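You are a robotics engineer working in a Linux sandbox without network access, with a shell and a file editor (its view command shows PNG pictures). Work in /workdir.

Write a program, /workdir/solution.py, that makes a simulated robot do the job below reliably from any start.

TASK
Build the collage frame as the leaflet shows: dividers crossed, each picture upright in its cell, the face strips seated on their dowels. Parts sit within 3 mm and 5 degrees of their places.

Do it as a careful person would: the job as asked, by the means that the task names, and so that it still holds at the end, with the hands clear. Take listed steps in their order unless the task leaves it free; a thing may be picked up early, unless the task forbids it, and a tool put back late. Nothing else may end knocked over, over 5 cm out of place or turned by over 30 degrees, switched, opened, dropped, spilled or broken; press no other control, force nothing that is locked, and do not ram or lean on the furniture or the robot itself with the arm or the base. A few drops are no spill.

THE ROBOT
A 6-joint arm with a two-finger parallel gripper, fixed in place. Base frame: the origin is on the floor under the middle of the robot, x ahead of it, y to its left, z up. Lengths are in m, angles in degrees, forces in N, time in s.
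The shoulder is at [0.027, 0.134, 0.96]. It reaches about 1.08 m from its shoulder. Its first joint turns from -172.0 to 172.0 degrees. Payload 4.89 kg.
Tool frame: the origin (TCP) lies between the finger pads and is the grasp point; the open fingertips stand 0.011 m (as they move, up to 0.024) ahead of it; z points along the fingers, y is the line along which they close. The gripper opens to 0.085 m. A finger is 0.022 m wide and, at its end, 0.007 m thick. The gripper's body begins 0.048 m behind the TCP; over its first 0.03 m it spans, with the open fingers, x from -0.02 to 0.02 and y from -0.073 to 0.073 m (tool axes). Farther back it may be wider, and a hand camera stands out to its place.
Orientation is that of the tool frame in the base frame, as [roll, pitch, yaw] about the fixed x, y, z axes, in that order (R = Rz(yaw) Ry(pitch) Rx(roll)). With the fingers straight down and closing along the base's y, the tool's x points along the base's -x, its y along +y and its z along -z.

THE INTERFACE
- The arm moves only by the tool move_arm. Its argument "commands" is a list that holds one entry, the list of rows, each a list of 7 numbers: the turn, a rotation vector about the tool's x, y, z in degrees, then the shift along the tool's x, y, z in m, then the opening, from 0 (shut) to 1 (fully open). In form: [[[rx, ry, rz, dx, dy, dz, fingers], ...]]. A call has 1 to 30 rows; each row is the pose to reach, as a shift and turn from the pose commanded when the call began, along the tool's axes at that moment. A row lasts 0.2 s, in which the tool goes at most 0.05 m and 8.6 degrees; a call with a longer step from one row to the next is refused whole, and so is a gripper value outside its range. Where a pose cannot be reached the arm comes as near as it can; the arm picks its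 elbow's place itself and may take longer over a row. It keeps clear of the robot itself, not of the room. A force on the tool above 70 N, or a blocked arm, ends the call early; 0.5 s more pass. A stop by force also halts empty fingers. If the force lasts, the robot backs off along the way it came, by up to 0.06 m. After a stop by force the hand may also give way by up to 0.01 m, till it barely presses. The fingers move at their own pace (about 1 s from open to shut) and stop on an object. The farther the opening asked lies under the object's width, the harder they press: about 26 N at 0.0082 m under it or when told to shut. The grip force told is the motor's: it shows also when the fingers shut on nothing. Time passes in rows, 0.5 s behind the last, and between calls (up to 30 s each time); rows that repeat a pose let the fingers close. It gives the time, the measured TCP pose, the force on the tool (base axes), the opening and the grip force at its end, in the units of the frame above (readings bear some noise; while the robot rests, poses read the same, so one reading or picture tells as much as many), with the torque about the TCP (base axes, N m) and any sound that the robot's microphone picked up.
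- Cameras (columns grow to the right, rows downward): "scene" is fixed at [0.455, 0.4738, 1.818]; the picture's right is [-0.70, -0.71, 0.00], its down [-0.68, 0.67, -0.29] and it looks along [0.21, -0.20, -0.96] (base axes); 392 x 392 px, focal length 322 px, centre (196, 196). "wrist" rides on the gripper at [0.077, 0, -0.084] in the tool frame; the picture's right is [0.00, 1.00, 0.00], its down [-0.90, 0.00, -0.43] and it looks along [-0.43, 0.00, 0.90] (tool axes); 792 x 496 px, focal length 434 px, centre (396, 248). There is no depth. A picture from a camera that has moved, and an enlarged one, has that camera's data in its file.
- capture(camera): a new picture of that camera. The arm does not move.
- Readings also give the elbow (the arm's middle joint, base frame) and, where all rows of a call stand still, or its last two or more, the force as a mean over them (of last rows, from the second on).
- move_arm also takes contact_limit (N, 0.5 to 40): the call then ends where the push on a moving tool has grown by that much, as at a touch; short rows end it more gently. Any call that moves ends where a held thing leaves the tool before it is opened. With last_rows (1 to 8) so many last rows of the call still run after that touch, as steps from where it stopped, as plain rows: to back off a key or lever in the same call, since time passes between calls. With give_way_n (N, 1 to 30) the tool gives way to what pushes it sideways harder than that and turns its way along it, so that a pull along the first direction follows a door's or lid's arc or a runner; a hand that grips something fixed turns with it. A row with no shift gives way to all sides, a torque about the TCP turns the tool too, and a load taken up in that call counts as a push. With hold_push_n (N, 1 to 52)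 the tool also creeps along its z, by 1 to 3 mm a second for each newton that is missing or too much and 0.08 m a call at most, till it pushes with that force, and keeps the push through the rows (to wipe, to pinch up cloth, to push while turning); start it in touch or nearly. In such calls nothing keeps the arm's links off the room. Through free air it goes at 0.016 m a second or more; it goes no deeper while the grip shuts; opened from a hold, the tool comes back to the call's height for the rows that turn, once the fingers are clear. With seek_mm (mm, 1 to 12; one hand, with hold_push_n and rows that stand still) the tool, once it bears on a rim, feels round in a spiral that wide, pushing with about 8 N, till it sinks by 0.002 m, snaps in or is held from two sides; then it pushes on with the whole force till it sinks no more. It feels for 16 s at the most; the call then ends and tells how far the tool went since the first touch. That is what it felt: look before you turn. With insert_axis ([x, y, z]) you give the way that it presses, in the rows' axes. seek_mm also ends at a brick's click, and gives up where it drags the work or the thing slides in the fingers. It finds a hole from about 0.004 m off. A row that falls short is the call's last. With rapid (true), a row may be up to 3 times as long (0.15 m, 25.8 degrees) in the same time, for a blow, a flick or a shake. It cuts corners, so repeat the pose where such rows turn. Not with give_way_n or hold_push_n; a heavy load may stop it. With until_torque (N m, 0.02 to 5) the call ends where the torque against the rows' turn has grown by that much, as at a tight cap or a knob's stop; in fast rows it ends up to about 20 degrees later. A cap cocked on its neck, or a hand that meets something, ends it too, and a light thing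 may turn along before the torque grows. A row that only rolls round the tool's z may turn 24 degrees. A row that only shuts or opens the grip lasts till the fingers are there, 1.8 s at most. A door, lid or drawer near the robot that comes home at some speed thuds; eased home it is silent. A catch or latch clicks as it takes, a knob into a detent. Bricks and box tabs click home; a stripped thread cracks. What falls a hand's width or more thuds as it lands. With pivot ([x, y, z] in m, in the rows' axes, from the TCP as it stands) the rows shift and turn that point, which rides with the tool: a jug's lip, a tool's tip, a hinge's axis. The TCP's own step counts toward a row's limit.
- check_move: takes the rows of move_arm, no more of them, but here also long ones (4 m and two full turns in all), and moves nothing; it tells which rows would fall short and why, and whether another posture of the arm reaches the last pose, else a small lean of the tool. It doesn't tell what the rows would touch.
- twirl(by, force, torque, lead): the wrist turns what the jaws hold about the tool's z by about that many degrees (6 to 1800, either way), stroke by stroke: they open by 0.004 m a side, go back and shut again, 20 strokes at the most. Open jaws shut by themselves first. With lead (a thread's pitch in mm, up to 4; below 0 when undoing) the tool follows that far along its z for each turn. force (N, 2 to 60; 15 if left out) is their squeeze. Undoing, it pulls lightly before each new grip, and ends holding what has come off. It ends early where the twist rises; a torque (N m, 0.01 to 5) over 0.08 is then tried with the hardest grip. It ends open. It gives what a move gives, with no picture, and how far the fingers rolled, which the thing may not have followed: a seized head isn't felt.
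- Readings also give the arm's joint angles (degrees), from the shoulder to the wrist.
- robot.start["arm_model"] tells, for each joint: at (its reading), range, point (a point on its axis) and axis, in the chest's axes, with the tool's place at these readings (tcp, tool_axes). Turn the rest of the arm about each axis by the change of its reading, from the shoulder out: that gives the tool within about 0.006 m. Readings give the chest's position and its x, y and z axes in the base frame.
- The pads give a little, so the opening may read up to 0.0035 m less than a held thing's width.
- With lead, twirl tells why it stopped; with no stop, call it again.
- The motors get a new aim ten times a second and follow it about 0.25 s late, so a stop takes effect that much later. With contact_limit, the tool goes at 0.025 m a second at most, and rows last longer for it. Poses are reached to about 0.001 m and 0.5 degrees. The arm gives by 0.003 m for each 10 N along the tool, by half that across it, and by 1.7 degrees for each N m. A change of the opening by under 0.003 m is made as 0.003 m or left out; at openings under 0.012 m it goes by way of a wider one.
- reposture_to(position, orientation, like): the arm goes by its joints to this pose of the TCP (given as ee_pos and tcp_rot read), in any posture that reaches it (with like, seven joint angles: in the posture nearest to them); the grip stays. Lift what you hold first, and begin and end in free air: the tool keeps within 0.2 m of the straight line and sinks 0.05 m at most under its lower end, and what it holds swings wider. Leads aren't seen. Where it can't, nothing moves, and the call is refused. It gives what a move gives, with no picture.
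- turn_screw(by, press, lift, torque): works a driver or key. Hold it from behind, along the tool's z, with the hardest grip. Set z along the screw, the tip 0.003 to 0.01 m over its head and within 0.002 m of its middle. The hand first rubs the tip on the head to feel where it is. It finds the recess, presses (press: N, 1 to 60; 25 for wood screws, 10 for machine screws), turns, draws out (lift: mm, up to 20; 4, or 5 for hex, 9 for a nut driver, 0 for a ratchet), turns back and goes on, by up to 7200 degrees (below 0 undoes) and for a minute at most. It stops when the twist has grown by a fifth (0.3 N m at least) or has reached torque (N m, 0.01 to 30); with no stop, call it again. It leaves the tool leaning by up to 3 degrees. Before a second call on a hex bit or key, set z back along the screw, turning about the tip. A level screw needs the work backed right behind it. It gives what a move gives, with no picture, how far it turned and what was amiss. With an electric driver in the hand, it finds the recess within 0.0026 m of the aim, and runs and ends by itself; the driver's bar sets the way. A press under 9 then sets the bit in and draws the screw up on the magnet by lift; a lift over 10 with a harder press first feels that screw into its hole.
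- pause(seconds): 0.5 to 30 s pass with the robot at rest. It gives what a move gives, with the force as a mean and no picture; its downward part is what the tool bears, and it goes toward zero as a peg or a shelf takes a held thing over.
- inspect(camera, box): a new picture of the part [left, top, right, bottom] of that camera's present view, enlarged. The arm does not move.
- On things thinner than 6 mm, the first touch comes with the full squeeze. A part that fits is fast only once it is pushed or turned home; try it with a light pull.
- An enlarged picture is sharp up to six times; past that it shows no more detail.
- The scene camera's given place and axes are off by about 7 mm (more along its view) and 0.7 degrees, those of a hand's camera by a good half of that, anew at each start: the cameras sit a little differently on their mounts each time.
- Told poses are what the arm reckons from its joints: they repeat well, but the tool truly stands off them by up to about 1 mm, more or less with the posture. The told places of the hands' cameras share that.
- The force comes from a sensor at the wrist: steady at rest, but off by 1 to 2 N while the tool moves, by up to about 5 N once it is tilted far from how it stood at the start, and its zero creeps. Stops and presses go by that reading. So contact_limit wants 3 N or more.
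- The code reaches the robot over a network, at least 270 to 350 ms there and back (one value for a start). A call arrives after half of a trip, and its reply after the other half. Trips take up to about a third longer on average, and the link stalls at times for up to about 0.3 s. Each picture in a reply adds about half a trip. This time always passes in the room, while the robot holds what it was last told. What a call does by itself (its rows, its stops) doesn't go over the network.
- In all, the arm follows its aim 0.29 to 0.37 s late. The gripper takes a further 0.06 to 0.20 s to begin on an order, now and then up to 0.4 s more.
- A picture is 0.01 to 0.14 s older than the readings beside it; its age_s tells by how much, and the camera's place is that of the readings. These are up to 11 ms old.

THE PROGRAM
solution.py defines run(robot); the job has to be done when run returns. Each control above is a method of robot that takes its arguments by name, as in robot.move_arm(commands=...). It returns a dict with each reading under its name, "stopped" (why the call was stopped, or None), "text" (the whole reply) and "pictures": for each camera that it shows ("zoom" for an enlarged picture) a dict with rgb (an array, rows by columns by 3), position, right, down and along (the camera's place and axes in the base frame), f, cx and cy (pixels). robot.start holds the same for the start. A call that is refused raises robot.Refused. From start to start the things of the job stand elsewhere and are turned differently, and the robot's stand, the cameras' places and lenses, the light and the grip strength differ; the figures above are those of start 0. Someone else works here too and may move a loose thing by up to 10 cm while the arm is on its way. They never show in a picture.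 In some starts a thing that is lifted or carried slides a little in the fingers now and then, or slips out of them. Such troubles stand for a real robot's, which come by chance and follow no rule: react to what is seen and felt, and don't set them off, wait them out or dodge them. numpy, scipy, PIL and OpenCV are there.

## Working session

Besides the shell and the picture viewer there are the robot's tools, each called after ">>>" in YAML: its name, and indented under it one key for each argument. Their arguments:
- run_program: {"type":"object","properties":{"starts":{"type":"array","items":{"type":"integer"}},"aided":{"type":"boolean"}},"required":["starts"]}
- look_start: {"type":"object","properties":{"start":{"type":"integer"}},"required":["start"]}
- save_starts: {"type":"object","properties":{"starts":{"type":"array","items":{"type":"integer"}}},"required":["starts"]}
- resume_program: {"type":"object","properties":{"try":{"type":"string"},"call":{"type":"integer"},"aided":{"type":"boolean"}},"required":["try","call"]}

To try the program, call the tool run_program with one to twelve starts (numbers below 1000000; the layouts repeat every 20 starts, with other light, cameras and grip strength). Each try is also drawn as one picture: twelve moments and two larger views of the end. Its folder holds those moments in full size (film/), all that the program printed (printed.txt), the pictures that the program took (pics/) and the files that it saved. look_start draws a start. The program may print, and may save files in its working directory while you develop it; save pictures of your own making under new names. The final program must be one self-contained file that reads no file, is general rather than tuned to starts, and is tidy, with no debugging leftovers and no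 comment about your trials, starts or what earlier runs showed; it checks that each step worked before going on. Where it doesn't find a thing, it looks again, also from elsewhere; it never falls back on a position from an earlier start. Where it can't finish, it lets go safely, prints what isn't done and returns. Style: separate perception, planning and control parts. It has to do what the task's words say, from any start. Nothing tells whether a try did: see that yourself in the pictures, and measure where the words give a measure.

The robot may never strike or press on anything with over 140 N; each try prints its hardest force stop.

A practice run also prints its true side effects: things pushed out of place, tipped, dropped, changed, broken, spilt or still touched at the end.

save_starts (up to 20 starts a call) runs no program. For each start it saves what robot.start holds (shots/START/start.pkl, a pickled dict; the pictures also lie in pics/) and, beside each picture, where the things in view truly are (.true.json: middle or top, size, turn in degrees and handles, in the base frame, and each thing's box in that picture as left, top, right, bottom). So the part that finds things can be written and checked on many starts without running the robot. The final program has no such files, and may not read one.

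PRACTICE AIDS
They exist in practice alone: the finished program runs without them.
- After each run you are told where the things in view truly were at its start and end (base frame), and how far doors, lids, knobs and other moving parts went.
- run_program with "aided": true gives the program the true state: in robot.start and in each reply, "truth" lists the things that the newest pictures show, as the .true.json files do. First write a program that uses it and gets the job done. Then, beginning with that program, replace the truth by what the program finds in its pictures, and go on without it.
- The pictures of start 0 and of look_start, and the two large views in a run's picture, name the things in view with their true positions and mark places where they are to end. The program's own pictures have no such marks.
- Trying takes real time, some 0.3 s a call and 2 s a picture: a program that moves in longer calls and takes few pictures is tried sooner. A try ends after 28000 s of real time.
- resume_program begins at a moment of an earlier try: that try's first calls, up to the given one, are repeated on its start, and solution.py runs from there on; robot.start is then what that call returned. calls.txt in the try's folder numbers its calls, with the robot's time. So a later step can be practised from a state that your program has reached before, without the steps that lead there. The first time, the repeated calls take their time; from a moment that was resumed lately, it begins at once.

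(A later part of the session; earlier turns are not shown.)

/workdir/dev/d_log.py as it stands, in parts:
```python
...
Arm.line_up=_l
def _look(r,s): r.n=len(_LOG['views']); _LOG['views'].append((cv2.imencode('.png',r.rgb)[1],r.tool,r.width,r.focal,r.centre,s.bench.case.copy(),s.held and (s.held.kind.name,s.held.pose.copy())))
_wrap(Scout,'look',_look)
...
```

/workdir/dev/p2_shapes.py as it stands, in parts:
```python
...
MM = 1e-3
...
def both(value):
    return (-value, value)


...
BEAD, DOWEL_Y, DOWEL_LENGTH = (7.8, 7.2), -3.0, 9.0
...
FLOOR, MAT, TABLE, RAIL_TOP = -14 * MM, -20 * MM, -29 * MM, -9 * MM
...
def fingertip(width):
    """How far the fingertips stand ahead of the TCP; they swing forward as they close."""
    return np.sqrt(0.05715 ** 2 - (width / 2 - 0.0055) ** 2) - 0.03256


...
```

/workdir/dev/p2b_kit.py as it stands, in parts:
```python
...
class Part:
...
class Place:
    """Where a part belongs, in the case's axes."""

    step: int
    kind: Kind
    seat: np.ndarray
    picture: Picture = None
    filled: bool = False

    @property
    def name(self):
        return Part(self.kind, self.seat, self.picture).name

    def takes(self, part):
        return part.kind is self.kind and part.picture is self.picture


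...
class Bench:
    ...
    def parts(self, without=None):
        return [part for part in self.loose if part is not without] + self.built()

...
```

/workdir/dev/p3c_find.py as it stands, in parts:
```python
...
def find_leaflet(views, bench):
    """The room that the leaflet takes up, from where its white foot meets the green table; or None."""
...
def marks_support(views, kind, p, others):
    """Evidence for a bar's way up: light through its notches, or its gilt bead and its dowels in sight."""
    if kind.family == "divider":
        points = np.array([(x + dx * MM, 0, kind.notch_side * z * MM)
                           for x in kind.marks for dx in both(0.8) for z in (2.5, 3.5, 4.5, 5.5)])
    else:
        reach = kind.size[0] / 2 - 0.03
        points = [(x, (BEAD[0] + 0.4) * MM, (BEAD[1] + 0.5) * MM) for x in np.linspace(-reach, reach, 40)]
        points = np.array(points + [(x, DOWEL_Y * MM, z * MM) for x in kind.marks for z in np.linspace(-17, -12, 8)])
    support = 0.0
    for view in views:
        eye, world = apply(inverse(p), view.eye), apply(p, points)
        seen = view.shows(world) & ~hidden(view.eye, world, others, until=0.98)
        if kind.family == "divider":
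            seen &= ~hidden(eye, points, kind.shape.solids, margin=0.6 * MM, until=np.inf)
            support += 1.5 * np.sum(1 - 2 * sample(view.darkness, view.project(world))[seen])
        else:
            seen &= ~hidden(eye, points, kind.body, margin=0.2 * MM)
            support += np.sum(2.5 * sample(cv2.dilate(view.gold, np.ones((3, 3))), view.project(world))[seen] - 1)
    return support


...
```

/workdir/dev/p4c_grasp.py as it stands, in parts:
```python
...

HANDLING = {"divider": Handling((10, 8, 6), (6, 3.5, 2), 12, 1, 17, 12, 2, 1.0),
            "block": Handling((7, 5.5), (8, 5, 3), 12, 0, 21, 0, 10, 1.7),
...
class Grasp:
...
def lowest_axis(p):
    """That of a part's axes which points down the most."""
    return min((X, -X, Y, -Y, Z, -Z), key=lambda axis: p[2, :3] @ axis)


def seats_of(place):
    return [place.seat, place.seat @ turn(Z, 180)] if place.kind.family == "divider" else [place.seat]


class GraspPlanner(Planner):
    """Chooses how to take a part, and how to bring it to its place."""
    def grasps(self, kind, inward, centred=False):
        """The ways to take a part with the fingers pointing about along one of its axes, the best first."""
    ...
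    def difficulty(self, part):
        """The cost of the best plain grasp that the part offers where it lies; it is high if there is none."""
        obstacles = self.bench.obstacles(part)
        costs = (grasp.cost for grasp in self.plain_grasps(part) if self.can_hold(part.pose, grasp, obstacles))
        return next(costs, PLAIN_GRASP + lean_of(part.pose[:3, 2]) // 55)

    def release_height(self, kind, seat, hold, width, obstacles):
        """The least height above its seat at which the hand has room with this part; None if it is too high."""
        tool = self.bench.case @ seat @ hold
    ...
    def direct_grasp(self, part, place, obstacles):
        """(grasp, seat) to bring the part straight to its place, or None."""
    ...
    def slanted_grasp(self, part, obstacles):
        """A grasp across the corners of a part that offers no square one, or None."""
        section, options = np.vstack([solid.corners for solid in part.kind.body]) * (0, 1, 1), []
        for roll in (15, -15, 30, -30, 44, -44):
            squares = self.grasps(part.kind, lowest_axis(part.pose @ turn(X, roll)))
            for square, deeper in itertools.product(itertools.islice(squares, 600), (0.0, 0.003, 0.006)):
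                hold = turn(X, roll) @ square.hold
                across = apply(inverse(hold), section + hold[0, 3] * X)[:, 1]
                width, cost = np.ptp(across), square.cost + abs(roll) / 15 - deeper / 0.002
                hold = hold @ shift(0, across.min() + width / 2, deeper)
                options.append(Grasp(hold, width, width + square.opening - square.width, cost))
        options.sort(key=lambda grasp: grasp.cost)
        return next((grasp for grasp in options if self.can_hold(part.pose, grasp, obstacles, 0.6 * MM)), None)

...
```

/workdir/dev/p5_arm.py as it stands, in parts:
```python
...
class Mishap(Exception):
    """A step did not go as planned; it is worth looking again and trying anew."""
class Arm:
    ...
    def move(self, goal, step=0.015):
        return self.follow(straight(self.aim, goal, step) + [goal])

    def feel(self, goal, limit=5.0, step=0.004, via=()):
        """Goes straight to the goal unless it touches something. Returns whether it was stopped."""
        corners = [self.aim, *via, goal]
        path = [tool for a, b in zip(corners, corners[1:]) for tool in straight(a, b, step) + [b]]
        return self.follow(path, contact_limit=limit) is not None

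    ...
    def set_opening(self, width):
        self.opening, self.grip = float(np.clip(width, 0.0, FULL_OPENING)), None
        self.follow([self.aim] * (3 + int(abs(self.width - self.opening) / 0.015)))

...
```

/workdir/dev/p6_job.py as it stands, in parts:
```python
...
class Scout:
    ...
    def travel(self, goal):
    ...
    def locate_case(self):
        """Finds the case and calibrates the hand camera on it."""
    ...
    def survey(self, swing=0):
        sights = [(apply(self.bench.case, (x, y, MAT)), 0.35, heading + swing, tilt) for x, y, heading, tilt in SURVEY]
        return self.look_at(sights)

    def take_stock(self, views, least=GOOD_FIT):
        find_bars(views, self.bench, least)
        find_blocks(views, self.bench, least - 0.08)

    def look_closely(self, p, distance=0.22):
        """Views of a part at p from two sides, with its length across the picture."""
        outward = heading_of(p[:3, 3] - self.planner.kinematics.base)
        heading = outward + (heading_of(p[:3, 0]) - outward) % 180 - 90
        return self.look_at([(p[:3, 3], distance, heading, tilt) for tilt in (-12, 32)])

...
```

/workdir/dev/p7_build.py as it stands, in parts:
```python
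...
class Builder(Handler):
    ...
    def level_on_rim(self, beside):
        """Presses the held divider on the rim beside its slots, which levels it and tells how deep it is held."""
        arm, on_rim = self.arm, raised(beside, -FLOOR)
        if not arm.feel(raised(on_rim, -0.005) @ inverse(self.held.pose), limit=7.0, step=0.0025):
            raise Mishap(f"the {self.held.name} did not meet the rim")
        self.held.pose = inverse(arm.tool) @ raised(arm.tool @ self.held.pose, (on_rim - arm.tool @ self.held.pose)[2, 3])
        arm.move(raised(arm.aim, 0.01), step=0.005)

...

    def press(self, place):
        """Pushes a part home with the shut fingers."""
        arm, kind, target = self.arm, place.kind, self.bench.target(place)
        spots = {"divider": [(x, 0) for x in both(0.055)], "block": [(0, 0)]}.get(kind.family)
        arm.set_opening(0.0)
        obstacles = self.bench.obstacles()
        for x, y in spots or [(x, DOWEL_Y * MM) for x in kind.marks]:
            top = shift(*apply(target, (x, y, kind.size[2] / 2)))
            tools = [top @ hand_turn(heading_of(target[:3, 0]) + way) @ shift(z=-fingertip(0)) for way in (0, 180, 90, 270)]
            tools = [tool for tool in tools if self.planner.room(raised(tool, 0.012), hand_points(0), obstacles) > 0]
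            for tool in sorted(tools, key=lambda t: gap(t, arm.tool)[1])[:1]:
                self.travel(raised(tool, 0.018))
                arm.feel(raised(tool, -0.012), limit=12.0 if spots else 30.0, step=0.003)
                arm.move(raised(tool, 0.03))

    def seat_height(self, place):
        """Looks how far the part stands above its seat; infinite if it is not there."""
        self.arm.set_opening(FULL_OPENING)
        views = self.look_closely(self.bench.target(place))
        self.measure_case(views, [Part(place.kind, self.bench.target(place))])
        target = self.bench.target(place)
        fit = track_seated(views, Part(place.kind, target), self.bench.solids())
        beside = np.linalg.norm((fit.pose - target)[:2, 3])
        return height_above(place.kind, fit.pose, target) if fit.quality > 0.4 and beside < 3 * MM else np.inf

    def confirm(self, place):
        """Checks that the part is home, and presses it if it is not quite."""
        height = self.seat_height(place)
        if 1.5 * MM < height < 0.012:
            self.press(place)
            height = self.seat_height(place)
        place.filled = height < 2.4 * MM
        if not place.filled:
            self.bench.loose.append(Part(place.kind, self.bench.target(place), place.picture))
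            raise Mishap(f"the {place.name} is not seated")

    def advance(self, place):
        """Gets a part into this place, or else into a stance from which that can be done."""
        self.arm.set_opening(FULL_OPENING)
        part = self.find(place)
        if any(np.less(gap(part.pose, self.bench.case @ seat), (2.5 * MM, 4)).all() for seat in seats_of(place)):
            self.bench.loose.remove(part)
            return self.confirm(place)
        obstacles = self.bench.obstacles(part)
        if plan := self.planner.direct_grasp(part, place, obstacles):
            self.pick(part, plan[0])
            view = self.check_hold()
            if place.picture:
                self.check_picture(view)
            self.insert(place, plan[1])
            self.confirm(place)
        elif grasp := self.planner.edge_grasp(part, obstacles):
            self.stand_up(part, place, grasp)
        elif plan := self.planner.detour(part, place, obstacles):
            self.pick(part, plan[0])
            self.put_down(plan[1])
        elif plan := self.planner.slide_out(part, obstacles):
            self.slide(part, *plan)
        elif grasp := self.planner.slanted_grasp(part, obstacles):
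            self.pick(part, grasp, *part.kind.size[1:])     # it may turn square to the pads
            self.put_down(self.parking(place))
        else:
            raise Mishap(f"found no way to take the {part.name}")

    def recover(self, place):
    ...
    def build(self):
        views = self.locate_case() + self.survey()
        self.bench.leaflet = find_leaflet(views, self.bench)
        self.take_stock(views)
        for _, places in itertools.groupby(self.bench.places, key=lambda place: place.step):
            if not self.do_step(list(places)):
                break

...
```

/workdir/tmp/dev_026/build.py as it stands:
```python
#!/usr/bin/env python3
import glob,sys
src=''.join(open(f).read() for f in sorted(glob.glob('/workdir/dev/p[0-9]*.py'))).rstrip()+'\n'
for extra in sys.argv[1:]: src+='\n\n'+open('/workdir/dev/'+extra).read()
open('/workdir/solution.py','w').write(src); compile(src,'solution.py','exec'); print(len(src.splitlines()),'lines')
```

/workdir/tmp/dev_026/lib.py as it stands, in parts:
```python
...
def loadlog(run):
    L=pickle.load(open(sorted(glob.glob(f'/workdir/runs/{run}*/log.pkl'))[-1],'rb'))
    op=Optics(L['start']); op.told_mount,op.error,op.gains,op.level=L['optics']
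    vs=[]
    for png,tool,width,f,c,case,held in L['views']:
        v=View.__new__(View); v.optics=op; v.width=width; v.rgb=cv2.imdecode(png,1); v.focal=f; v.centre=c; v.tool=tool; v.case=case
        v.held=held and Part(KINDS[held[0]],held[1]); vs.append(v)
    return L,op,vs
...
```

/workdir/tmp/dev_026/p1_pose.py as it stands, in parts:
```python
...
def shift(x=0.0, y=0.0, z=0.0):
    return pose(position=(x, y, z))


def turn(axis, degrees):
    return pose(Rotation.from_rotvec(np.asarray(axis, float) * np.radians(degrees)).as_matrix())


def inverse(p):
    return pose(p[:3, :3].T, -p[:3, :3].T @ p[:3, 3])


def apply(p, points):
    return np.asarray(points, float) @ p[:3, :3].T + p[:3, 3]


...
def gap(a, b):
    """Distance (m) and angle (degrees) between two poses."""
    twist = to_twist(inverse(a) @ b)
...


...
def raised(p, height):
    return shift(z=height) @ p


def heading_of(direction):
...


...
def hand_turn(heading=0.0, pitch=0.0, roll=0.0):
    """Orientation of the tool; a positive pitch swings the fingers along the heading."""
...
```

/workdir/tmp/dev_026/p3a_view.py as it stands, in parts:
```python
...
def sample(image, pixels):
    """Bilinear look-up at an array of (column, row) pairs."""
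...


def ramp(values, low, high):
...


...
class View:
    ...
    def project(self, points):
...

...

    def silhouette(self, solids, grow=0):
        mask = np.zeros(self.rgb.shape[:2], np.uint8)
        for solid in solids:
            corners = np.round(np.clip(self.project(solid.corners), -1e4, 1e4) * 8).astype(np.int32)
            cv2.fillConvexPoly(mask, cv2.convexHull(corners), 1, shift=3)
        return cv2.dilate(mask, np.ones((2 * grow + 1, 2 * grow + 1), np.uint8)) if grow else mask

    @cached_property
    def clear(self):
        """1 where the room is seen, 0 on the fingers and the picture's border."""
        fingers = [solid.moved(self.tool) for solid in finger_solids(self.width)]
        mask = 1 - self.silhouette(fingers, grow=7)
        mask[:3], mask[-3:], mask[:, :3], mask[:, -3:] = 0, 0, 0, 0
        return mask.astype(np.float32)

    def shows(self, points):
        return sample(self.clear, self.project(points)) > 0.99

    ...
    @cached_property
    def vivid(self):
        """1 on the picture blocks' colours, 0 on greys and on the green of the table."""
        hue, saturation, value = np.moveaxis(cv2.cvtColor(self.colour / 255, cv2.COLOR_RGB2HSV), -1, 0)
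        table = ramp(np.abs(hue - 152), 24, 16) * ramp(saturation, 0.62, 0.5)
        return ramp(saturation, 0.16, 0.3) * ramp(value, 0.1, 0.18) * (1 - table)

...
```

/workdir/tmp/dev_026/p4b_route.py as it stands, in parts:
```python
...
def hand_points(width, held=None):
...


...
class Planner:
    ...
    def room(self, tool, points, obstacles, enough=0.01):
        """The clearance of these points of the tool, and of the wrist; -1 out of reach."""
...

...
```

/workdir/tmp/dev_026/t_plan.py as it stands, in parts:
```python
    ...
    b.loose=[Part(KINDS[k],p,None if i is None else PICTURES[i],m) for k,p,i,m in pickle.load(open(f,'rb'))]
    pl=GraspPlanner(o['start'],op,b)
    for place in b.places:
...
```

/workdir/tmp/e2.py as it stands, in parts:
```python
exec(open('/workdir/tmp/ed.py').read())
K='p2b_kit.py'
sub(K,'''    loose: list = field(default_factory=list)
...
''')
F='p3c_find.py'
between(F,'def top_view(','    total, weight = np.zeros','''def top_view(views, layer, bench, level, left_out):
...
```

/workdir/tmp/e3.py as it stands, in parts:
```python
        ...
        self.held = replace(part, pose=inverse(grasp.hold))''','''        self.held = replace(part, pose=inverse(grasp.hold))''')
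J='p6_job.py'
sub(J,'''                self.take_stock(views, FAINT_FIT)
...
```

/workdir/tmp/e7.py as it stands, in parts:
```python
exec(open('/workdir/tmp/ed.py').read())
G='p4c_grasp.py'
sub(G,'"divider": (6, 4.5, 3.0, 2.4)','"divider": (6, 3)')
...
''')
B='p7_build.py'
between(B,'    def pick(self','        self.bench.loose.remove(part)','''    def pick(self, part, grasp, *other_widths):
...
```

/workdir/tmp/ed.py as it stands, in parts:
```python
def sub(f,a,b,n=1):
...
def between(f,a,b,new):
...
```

View /workdir/runs/029_start43/film.png

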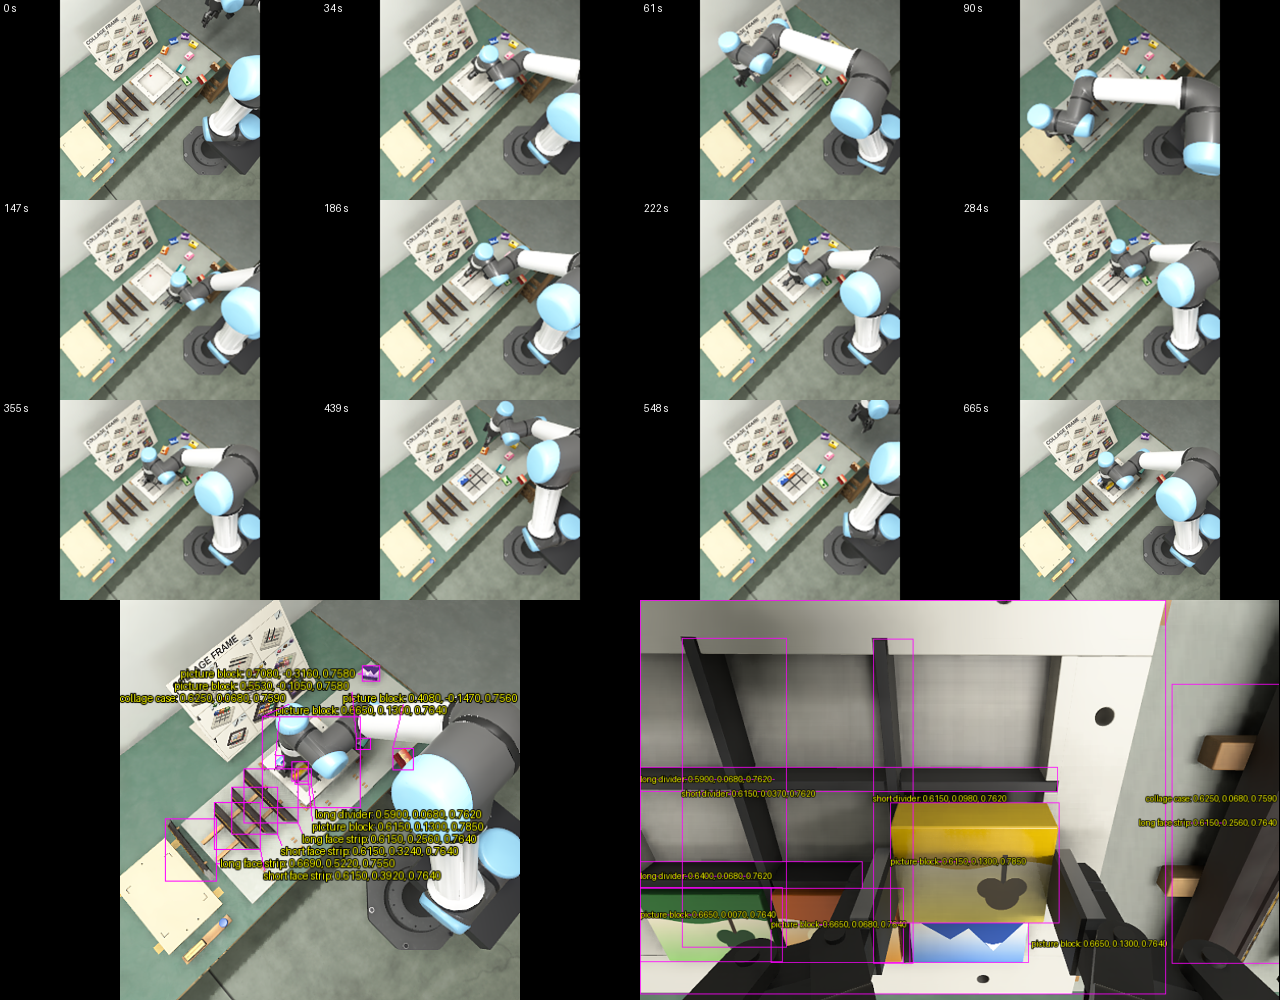

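```bash
cd /workdir && python3 - <<'E'
exec(open('/workdir/tmp/ed.py').read())
sub('p3a_view.py','        return mask.astype(np.float32)\n','        return mask\n')
sub('p3a_view.py','return sample(self.clear, self.project(points)) > 0.99','return sample(self.clear, self.project(points)) > 0')
between('p3a_view.py','''    @cached_property
    def gold''','''    def vivid''','''    def gold(self, points):
        """How much each point, or one right beside it, looks like a strip's gilt bead or like bare wood."""
        pixels = self.project(points) + np.reshape(list(itertools.product((-1, 0, 1), repeat=2)), (9, 1, 2))
        red, green, blue = np.moveaxis(sample(self.colour, pixels), -1, 0)
        return ramp((np.minimum(red, 1.5 * green) - blue) / (red + 25), 0.15, 0.4).max(0)

    @property
''')
sub('p3c_find.py','2.5 * sample(cv2.dilate(view.gold, np.ones((3, 3))), view.project(world))[seen] - 1','2.5 * view.gold(world)[seen] - 1')
sub('p7_build.py','''        views = self.locate_case() + self.survey()
        self.bench.leaflet = find_leaflet(views, self.bench)
        self.take_stock(views)
''','''        self.look_round()
''')
sub('p6_job.py','''    def look_closely(''','''    def look_round(self):
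        """Finds the case, the leaflet and the loose parts."""
        views = self.locate_case() + self.survey()
        self.bench.leaflet = find_leaflet(views, self.bench)
        self.take_stock(views)

    def look_closely(''')
sub('d_log.py',"(cv2.imencode('.png',r.rgb)[1],r.tool","(None,r.tool")
sub('lib.py',"""    for png,tool,width,f,c,case,held in L['views']:
""","""    files=sorted(glob.glob(sorted(glob.glob(f'/workdir/runs/{run}*/'))[-1]+'pics/*_wrist.png'))[-len(L['views']):]
    for (png,tool,width,f,c,case,held),file in zip(L['views'],files):
""")
sub('lib.py',"v.rgb=cv2.imdecode(png,1);","v.rgb=cv2.imdecode(png,1) if png is not None else cv2.imread(file)[...,::-1].copy();")
E
python3 tmp/t_mem.py; python3 - <<'E'
exec(open('/workdir/dev/lib.py').read())
L,op,vs=loadlog('029_start49'); files=sorted(glob.glob('/workdir/runs/029_start49/pics/*_wrist.png')); print(len(files),len(vs),files[:3],files[-2:])
files=files[-len(vs):]; print([np.abs(cv2.imread(files[k])[...,::-1].astype(int)-vs[k].rgb).max() for k in (0,5,60,-1)])
E
for s in 41 44 46 47 48 49 51; do python3 dev/ev.py 029 $s 16; done | cut -c1-150
```

```text
base (97, 97)
loaded (142, 330)
leaflet (293, 330) 0.827186107635498
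bars (377, 396) 38.57740569114685
blocks (364, 396) 41.88433480262756 17 [1.09, 1.04, 1.01, 0.97, 0.93, 0.92, 0.89, 0.82, 0.88, 0.87, 0.87, 0.81, 0.85, 0.81, 0.8, 0.79, 0.78]
220
freed (235, 396)
149 148 ['/workdir/runs/029_start49/pics/000_wrist.png', '/workdir/runs/029_start49/pics/002_wrist.png', '/workdir/runs/029_start49/pics/005_wrist.png'] ['/workdir/runs/029_start49/pics/578_wrist.png', '/workdir/runs/029_start49/pics/581_wrist.png']
[np.int64(0), np.int64(0), np.int64(0), np.int64(0)]
== 029_start41 seated 17 [678 1530s] SE
[112 261s] MISHAP the part slipped out of the fingers
[194 447s] SEATED short divider after 1 touches
[363 829s] MISHAP the part slipped out of the fingers
[380 860s]  detour None
[380 860s]  slide None
[384 874s] MISHAP the fingers met something on their way to the purple picture
[401 908s]  detour None
[401 908s]  slide None
[405 922s] MISHAP the fingers met something on their way to the purple picture
[422 955s]  detour None
[422 955s]  slide None
[426 970s] MISHAP the fingers met something on their way to the purple picture
[443 1004s]  detour None
[443 1004s]  slide None
[447 1018s] MISHAP the fingers met something on their way to the purple picture
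[492 1120s]  PRESSED
== 029_start44 seated 17 [598 1398s] SE
[78 184s] SEATED long divider after 1 touches
[226 514s] MISHAP the part slipped out of the fingers
[278 630s] MISHAP the part slipped out of the fingers
[411 933s] MISHAP the pink picture has moved
[423 955s]  again pink picture [124, 125, 123, 126] None
[484 1103s] MISHAP the part slipped out of the fingers
[552 1268s]  detour None
[552 1268s]  slide None
[568 1321s]  again long face strip [166, 167] None
== 029_start46 seated 17 [606 1432s] SE
[96 227s] SEATED long divider after 3 touches
[128 306s] MISHAP the long divider is not seated
[498 1170s]  PRESSED
[536 1264s]  PRESSED
[575 1356s]  PRESSED
== 029_start47 seated 17 [595 1337s] SE
[60 142s] MISHAP the long divider did not meet the rim
[115 263s] SEATED long divider after 1 touches
[225 503s] SEATED short divider after 3 touches
[444 979s]  PRESSED
[478 1049s]  PRESSED
== 029_start48 seated 17 [580 1314s] SE
[165 378s] SEATED short divider after 1 touches
[178 408s] MISHAP the part slipped out of the fingers
[328 738s]  detour ((3.7), [75.0, -300.0, -11.15, -0.0, -0.0, 90.0])
[396 896s]  PRESSED
[428 958s]  PRESSED
[516 1166s]  PRESSED
[575 1304s]  PRESSED
== 029_start49 seated 17 [528 1161s] SE
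[95 215s] SEATED long divider after 1 touches
[160 357s] SEATED short divider after 1 touches
[241 530s]  PRESSED
== 029_start51 seated 17 [559 1305s] SE
[102 245s] SEATED long divider after 3 touches
[144 345s] SEATED long divider after 1 touches
[508 1169s]  detour ((2.6), [0.0, 356.0, 7.24, 0.0, 151.81, 96.71])
[524 1214s]  detour ((0.0), [0.0, 344.0, 6.32, 0.0, 49.61, 173.03])
```

```bash
cd /workdir && w(){ awk -F'[][ ]' "\$2>=$2 && \$2<=$3" runs/$1/events.txt | grep -v "case v\|levelled" | cut -c1-185; }; w 029_start41 358 404 | grep -v "again [a-oq-z]\|again pink"; echo ...; w 029_start41 462 530 | grep -v "again [a-oq-z]"| head -44
```

```text
[358 816s]   lying v102 q0.85 [-0.02, -0.36, 0.06, -0.09, -0.02, 0.03]
[359 819s]   feel False [0.4, -0.0, 0.3] [-0.1, 0.4, -0.4]
[362 824s]   held v103 q0.74 [-0.46, 0.0, -0.03, 0.04, 2.22, -0.0] w55.9 at [87.1, -284.73, 13.82] TRUE d[0.2, -0.1, 0.7] dyaw -0.2 tilt 0/1.2
[363 829s]    stopped: stopped in row 15: the held thing left the tool; t [0.1, 0.6, -0.5]
[363 829s] MISHAP the part slipped out of the fingers
[375 850s] stock 7 missing []
[380 860s]  again purple picture [108, 109] ('purple picture', 0.75, [-50.24, 60.97, -5.35, 5.01, -4.96, -89.74], 'TRUE d[0.1, -0.0, 0.9] dyaw -0.1 tilt 0/6.4')
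[380 860s]  detour None
[380 860s]  slide None
[380 860s] PICK purple picture cost -0.5 open 16 [0.0, 3.2, 18.95, 11.77, 11.77, -89.44]
[383 871s]   lying v110 q0.76 [0.07, 0.04, -0.01, -0.01, 0.01, 0.17]
[384 874s]   feel True [-6.2, 0.2, 17.3] [-0.3, 0.0, 1.2]
[384 874s] MISHAP the fingers met something on their way to the purple picture
[396 900s]  again purple picture [112, 113, 114, 111] ('purple picture', 0.85, [-49.46, 61.12, -4.3, 1.63, -4.47, -90.07], 'TRUE d[-0.5, -0.0, -0.5] dyaw 0.3 tilt 0/4.3')
[396 900s] stock 7 missing []
[401 908s]  again purple picture [115, 116] ('purple picture', 0.77, [-50.02, 61.18, -5.55, 4.91, -4.9, -89.65], 'TRUE d[0.1, -0.1, 0.7] dyaw -0.1 tilt 0/6.3')
[401 908s]  detour None
[401 908s]  slide None
[401 908s] PICK purple picture cost -0.5 open 16 [0.0, 3.2, 18.95, 11.77, 11.77, -89.44]
[404 919s]   lying v117 q0.74 [-0.17, -0.24, -0.0, -0.02, 0.0, 0.11]
...
[464 1053s] PICK brown picture cost 0.0 open 60 [0.0, 0.0, 24.16, 0.0, 0.0, 180.0]
[467 1060s]   lying v138 q0.87 [0.29, -0.06, -0.02, -0.0, 0.03, -0.01]
[469 1065s]   feel False [-0.0, -0.1, -0.4] [-0.4, 0.3, 0.2]
[472 1070s]   held v139 q0.92 [0.24, 0.01, 0.38, -0.01, -0.65, 0.0] w43.9 at [-207.26, -374.06, 12.63] TRUE d[-0.0, -0.1, 0.2] dyaw 0.1 tilt 16/15.7
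[475 1079s]   held v140 q0.77 [0.05, -0.08, 0.01, 0.05, 0.19, -0.0] w43.9 at [-49.55, 0.34, 24.57] TRUE d[-0.4, -0.2, 0.9] dyaw -0.1 tilt 1/0.1
[480 1094s]   line_up False [3.1, 1.7, 1.9, 1.5, 0.6]
[481 1096s]   feel False [0.1, -0.2, 0.0] [-0.3, 0.4, -0.6]
[481 1096s]   height 7.6
[488 1109s]   seat v141 q0.90 [-0.54, 0.31, 1.47, 0.97, -0.13, 0.04] TRUE d[0.9, 0.2, -0.9] dyaw 0.1 tilt 0/1.1
[488 1109s]   height 1.9
[491 1118s]   feel True [0.2, 0.1, 12.0] [-0.2, 0.8, 0.4]
[492 1120s]  PRESSED
[497 1128s]   seat v143 q0.84 [-0.74, 0.24, 1.51, 0.87, 0.03, 0.11] TRUE d[1.1, 0.3, -1.4] dyaw -0.0 tilt 0/0.8
[497 1128s]   height 1.9
[497 1128s] SEATED brown picture
[502 1136s]  again pink picture [145, 146] ('pink picture', 0.89, [-2.5, -305.19, -10.41, -0.3, -1.21, 147.86], 'TRUE d[0.1, 0.3, -0.1] dyaw 0.2 tilt 0/1.0')
[502 1136s] PICK pink picture cost 0.0 open 60 [0.0, 0.0, 24.16, 0.0, 0.0, 180.0]
[505 1143s]   lying v147 q0.76 [0.38, -0.27, 0.07, 0.04, 0.13, 0.04]
[506 1147s]   feel False [-0.0, -0.2, -0.3] [-0.5, 0.8, -0.1]
[509 1151s]   held v148 q0.69 [0.27, -0.01, 0.37, 0.01, -0.56, 0.0] w43.9 at [-2.57, -304.97, 13.73] TRUE d[0.1, 0.1, 0.7] dyaw 0.1 tilt 0/1.0
[511 1157s]   held v149 q0.76 [0.06, -0.03, -0.03, 0.06, 0.11, -0.0] w43.9 at [-48.83, -61.13, 24.8] TRUE d[-0.1, 0.2, 0.4] dyaw 0.1 tilt 1/0.2
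[515 1169s]   line_up False [2.5, 3.5, 1.5, 1.1]
[516 1172s]   feel False [0.2, 0.1, -0.1] [-0.6, 0.6, -0.3]
[516 1172s]   height 7.6
[523 1185s]   seat v150 q0.96 [-0.67, 0.26, 1.52, 1.25, 0.09, 0.03] TRUE d[1.1, -0.3, -0.9] dyaw 0.1 tilt 0/1.2
[523 1185s]   height 2.0
[526 1194s]   feel True [0.3, 0.0, 12.0] [-0.4, 0.4, 0.7]
[527 1195s]  PRESSED
```

```bash
cd /workdir && python3 - <<'E'
import glob,re,collections,numpy as np
H=collections.defaultdict(list); F=collections.defaultdict(list)
for f in sorted(glob.glob('runs/02[689]_*/events.txt')):
    E=open(f).read().splitlines(); name=None
    for i,e in enumerate(E):
        m=re.search(r'PICK (.*) cost',e)
        if m: name=m[1].split()[-1]
        if ' seat v' in e:
            h=re.search(r'height (\S+)',E[i+1]); t=re.search(r'q(\S+) (\[.*?\]) TRUE d(\[.*?\]).*tilt (\d+)',e)
            if h and t:
                z=eval(t[2])[2]+eval(t[3])[2]+(4.5 if name=='strip' else 0); H[name].append((float(h[1]),z,int(t[4])))
            elif not h: print(f[5:16],e[:170])
        if 'PRESSED' in e: F[name].append(eval(re.search(r'(\[[-\d., ]*\]) \[',E[i-1].split('feel')[1])[1])[2]-12)
for k,a in H.items():
    a=np.array(a); print(k,len(a),'visual pct',np.percentile(a[:,0],[5,50,90,97,100]).round(1),'true z pct',np.percentile(a[:,1],[0,5,50,95,100]).round(1),'tilt max',a[:,2].max(), 'felt',np.round(F[k],1))
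E
w(){ awk -F'[][ ]' "\$2>=$2 && \$2<=$3" runs/$1/events.txt | grep -v "case v\|levelled" | cut -c1-185; }; w 029_start46 112 150 | grep -v "again [a-kmnp-z]"; w 029_start47 50 64
```

```text
divider 81 visual pct [-0.2  0.2  0.6  1.2 14.8] true z pct [-1.1 -0.8  0.2  1.1  8. ] tilt max 4.0 felt []
picture 180 visual pct [0.1 0.8 1.5 1.9 2.7] true z pct [-1.  -0.7  0.1  0.9  1.1] tilt max 0.0 felt [-0.8 -0.6 -0.6 -0.2  0.   0.   0.2 -0.9 -0.5 -0.1  0.1 -0.6]
strip 62 visual pct [-0.3  0.8  1.5  1.8  2.1] true z pct [-2.1 -1.2 -0.3  0.8  1. ] tilt max 0.0 felt [-0.3  0.3  0.4  0.4  0.5  0.1  0.3]
[112 262s]   held v36 q0.90 [-0.32, -0.02, 0.0, 0.0, -0.0, -0.0] w4.1 at [-12.35, 0.36, 16.5] TRUE d[0.5, -0.6, 1.7] dyaw -0.0 tilt 0/0.3
[120 288s]   line_up False [2.5, 1.7, 2.5, 2.4, 2.0, 1.9, 1.7, 0.5]
[121 291s]   feel True [-0.4, 0.2, 2.6] [-0.3, 0.3, 0.7]
[121 291s]   height 3.3
[128 306s]   seat v37 q0.84 [0.1, -0.22, 7.63, 1.21, 4.32, 0.07] TRUE d[0.3, -0.2, 0.4] dyaw -0.2 tilt 4/4.5
[128 306s]   height 14.8
[128 306s] MISHAP the long divider is not seated
[140 327s]  again long divider [40, 39, 42, 41] ('long divider', 0.59, [-25.13, -0.19, 0.24, 3.12, 3.37, -89.83], 'TRUE d[0.2, -0.1, 0.7] dyaw -0.2 tilt 4/4.1')
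[140 327s] stock 16 missing []
[145 336s]  again long divider [43, 44] ('long divider', 0.62, [-24.96, -0.05, 0.4, 4.58, 2.25, -89.83], 'TRUE d[0.1, -0.3, 0.6] dyaw -0.3 tilt 4/4.6')
[145 336s] PICK long divider cost 0.0 open 16 [19.58, 0.0, 21.48, 0.0, 0.0, 180.0]
[148 344s]   lying v45 q0.78 [0.2, -0.27, -0.03, -0.01, -0.1, -0.05]
[149 348s]   feel False [0.1, -0.2, -0.0] [-0.2, 0.3, -0.6]
[50 119s]  again long divider [22, 23] ('long divider', 0.97, [-139.52, -0.19, -13.73, -0.17, -0.04, 89.96], 'TRUE d[-0.4, 0.5, 0.1] dyaw 0.1 tilt 0/0.2')
[50 119s] PICK long divider cost 0.0 open 16 [18.14, 0.0, 21.48, 0.0, 0.0, 180.0]
[53 126s]   lying v24 q0.79 [0.11, 0.16, 0.03, -0.02, 0.05, 0.08]
[55 132s]   feel False [0.6, -0.0, 0.1] [0.6, -0.1, 0.2]
[58 136s]   held v25 q0.85 [0.19, -0.0, 0.0, 0.0, -0.0, 0.0] w4.0 at [-139.73, 0.03, 10.91] TRUE d[-0.2, 0.2, 1.4] dyaw 0.0 tilt 0/0.2
[60 142s]   feel False [0.3, 0.1, 3.3] [-0.7, -0.1, 6.1]
[60 142s] MISHAP the long divider did not meet the rim
[63 151s]   feel False [-0.3, -0.2, 1.3] [-0.5, 0.9, 3.7]
```

```bash
cd /workdir && w(){ awk -F'[][ ]' "\$2>=$2 && \$2<=$3" runs/$1/events.txt | grep -v "case v\|levelled" | cut -c1-185; }; w 029_start44 476 502 | grep -v "again [a-kmnp-rt-z]"; echo ...;  w 029_start44 550 588
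```

```text
[476 1084s]  again long face strip [141, 142] ('long face strip', 1.09, [-0.43, 187.74, 0.66, 1.46, 0.12, -0.06], 'TRUE d[-0.1, -0.1, -5.2] dyaw 0.0 tilt 0/1.5')
[476 1084s] PICK long face strip cost 0.0 open 44 [-36.44, 0.0, 20.29, 0.0, 0.0, 0.0]
[479 1091s]   lying v143 q0.90 [0.44, 0.12, -0.1, -0.13, -0.12, -0.06]
[480 1095s]   feel False [0.1, -0.2, -0.3] [0.4, -0.4, 0.2]
[483 1100s]   held v144 q0.86 [-0.07, -0.03, -0.03, 0.11, -0.23, -0.01] w30.0 at [-0.34, 187.53, 25.57] TRUE d[-0.2, 0.1, -5.2] dyaw 0.2 tilt 0/1.5
[484 1103s]    stopped: stopped in row 7: the held thing left the tool; th [0.6, 0.1, -0.7]
[484 1103s] MISHAP the part slipped out of the fingers
[496 1128s]  again short face strip [147, 146, 145, 148] ('short face strip', 1.0, [-0.14, 254.83, 1.27, 1.56, 0.35, 0.25], 'TRUE d[0.2, 0.6, -6.7] dyaw -0.2 tilt 0/1.7')
[496 1128s] stock 3 missing []
[501 1142s]  again short face strip [149, 150] ('short face strip', 1.09, [0.03, 323.65, -0.64, 0.5, 0.09, 0.03], 'TRUE d[-0.0, -0.2, -4.9] dyaw 0.0 tilt 0/0.6')
[501 1142s] PICK short face strip cost 0.0 open 44 [-18.44, 0.0, 20.29, 0.0, 0.0, 0.0]
...
[552 1268s]  again long face strip [163, 164] ('long face strip', 0.82, [-19.26, 151.89, -2.98, 40.4, -0.36, -1.45], 'TRUE d[-0.7, 2.5, -4.0] dyaw 0.5 tilt 41/40.5')
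[552 1268s]  detour None
[552 1268s]  slide None
[552 1268s] PICK long face strip cost 1.7 open 34 [8.0, 13.81, 9.05, 0.0, 90.0, 155.88]
[555 1283s]   lying v165 q0.69 [0.29, -0.19, -0.11, 0.03, -0.14, 0.17]
[556 1288s]   feel False [0.4, 0.3, 0.5] [-1.1, -1.1, 1.4]
[561 1304s]   feel True [0.6, -0.3, 6.2] [3.0, 2.3, -3.1]
[563 1308s]  PUT [-0.0, 272.01, 4.0, 0.0, 0.0, 180.0]
[568 1321s]  again long face strip [166, 167] None
[576 1338s] stock 1 missing []
[580 1354s]  again long face strip [172, 173] ('long face strip', 0.89, [0.28, 265.06, 0.53, -0.17, 2.5, -173.45], 'TRUE d[0.7, 0.4, -5.7] dyaw 0.5 tilt 0/1.8')
[580 1354s] PICK long face strip cost 0.0 open 44 [36.44, 0.0, 20.29, 0.0, 0.0, 180.0]
[583 1361s]   lying v174 q0.78 [-0.63, 0.26, 0.08, 0.07, -0.07, -0.12]
[584 1365s]   feel False [0.7, 0.0, -0.1] [0.5, -0.3, 0.2]
[587 1370s]   held v175 q0.83 [0.12, -0.12, 0.11, 0.1, 0.51, -0.02] w30.0 at [1.2, 264.38, 25.36] TRUE d[-0.3, 0.1, -5.5] dyaw 0.6 tilt 0/1.4
```

```bash
cd /workdir && python3 - <<'E'
exec(open('/workdir/tmp/ed.py').read())
sub('p4c_grasp.py','12, 1, 17, 12, 2, 1.0)','12, 1, 17, 12, 1, 1.0)')
between('p4c_grasp.py','''        """A grasp across the corners of a part''','''        options.sort(key''','''        """A grasp across the corners, or a very shallow one, of a part that offers no other; or None."""
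        corners, options = np.vstack([solid.corners for solid in part.kind.body]), []
        for roll in (0, 15, -15, 30, -30, 44, -44):
            squares = self.grasps(part.kind, lowest_axis(part.pose @ turn(X, roll)))
            for square, deeper in itertools.product(itertools.islice(squares, 600), (0.0, 0.003, 0.006) if roll else (-0.0025,)):
                hold = turn(X, roll) @ square.hold
                across = apply(inverse(hold), corners)[:, 1]
                width, cost = np.ptp(across), square.cost + abs(roll) / 15 - deeper / 0.002
                if square.depth + deeper > 2.9 * MM:
                    hold = hold @ shift(0, across.min() + width / 2, deeper)
                    options.append(Grasp(hold, width, width + square.opening - square.width, cost))
''')
sub('p7_build.py','''        arm, on_rim = self.arm, raised(beside, -FLOOR)
        if not arm.feel(raised(on_rim, -0.005) @ inverse(self.held.pose), limit=7.0, step=0.0025):
            raise''','''        arm, on_rim, load = self.arm, raised(beside, -FLOOR), self.arm.force[2]
        stopped = arm.feel(raised(on_rim, -0.005) @ inverse(self.held.pose), limit=7.0, step=0.0025)
        if not stopped and arm.force[2] < load + 3.0:
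            raise''')
between('p7_build.py','    def press(self','    def seat_height','''    def press(self, place):
        """Pushes a part home with the shut fingers. Returns how far it is then felt to stand above its seat."""
        arm, kind, target = self.arm, place.kind, self.bench.target(place)
        spots = {"divider": [(x, 0) for x in both(0.055)], "block": [(0, 0)]}.get(kind.family)
        arm.set_opening(0.0)
        obstacles, felt = self.bench.obstacles(), []
        for x, y in spots or [(x, DOWEL_Y * MM) for x in kind.marks]:
            top = shift(*apply(target, (x, y, kind.size[2] / 2)))
            tools = [top @ hand_turn(heading_of(target[:3, 0]) + way) @ shift(z=-fingertip(0)) for way in (0, 180, 90, 270)]
            tools = [tool for tool in tools if self.planner.room(raised(tool, 0.012), hand_points(0), obstacles) > 0]
            for tool in sorted(tools, key=lambda t: gap(t, arm.tool)[1])[:1]:
                self.travel(raised(tool, 0.018))
                arm.feel(raised(tool, -0.012), limit=12.0 if spots else 30.0, step=0.003)
                felt.append(abs(arm.tool - tool)[2, 3])
                arm.move(raised(tool, 0.03))
        return max(felt, default=np.inf)

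''')
between('p7_build.py','    def confirm(self','    def advance','''    def confirm(self, place):
        """Checks that the part is home, and presses it if it is not quite."""
        height = self.seat_height(place)
        if 1.5 * MM < height < 0.012:
            felt = self.press(place)
            height = self.seat_height(place) - (1.5 * MM if felt < 1.2 * MM else 0.0)
        place.filled = height < 2.4 * MM
        if not place.filled:
            place.doubts += 1
            self.bench.loose.append(Part(place.kind, self.bench.target(place), place.picture))
            raise Mishap(f"the {place.name} is not seated")

''')
sub('p7_build.py','''        if any(np.less(gap(part.pose, self.bench.case @ seat), (2.5 * MM, 4)).all() for seat in seats_of(place)):
            self.bench.loose.remove(part)
            return self.confirm(place)
        obstacles = self.bench.obstacles(part)
        if plan := self.planner.direct_grasp(part, place, obstacles):''','''        obstacles = self.bench.obstacles(part)
        home = any(np.less(gap(part.pose, self.bench.case @ seat), (4 * MM, 10)).all() for seat in seats_of(place))
        if home and place.doubts % 3 != 2:
            self.bench.loose.remove(part)
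            self.confirm(place)
        elif plan := self.planner.direct_grasp(part, place, obstacles):''')
sub('p7_build.py','''        else:
            raise Mishap(f"found no way to take''','''        else:
            place.doubts = 0
            raise Mishap(f"found no way to take''')
sub('p2b_kit.py','''    filled: bool = False
''','''    filled: bool = False
    doubts: int = 0     # how often a part in it was seen not to be seated
''')
sub('t_plan.py',"    pl=GraspPlanner(o['start'],op,b)","    pl=GraspPlanner(o['start'],op,b); b.leaflet=find_leaflet(sv+cal,b)")
E
python3 dev/build.py d_log.py && python3 -c "import solution" && (timeout 500 python3 dev/t_plan.py 12 15 2>&1 | tail -20)
```

```text
2171 lines
12 short divider lean 90 [ 0.0221  0.4417 -0.0272] detour None t 0.6
   slide [-0.0005  0.014   0.    ] t 0.3
12 short divider lean 90 [ 0.0216  0.4557 -0.0272] detour (np.float64(2.2), array([0.   , 0.061, 0.002]), 90, 0) t 0.3
12 short divider edge 0.0 [ 0.5839 -0.081   0.9596] t 0.0
15 long face strip lean 151 [ 0.0559  0.4348 -0.0119] detour None t 0.5
   slide None t 0.0
```

```bash
cd /workdir && rm -rf tmp/dev_029 && cp -r dev tmp/dev_029
```

```text
(no output)
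```

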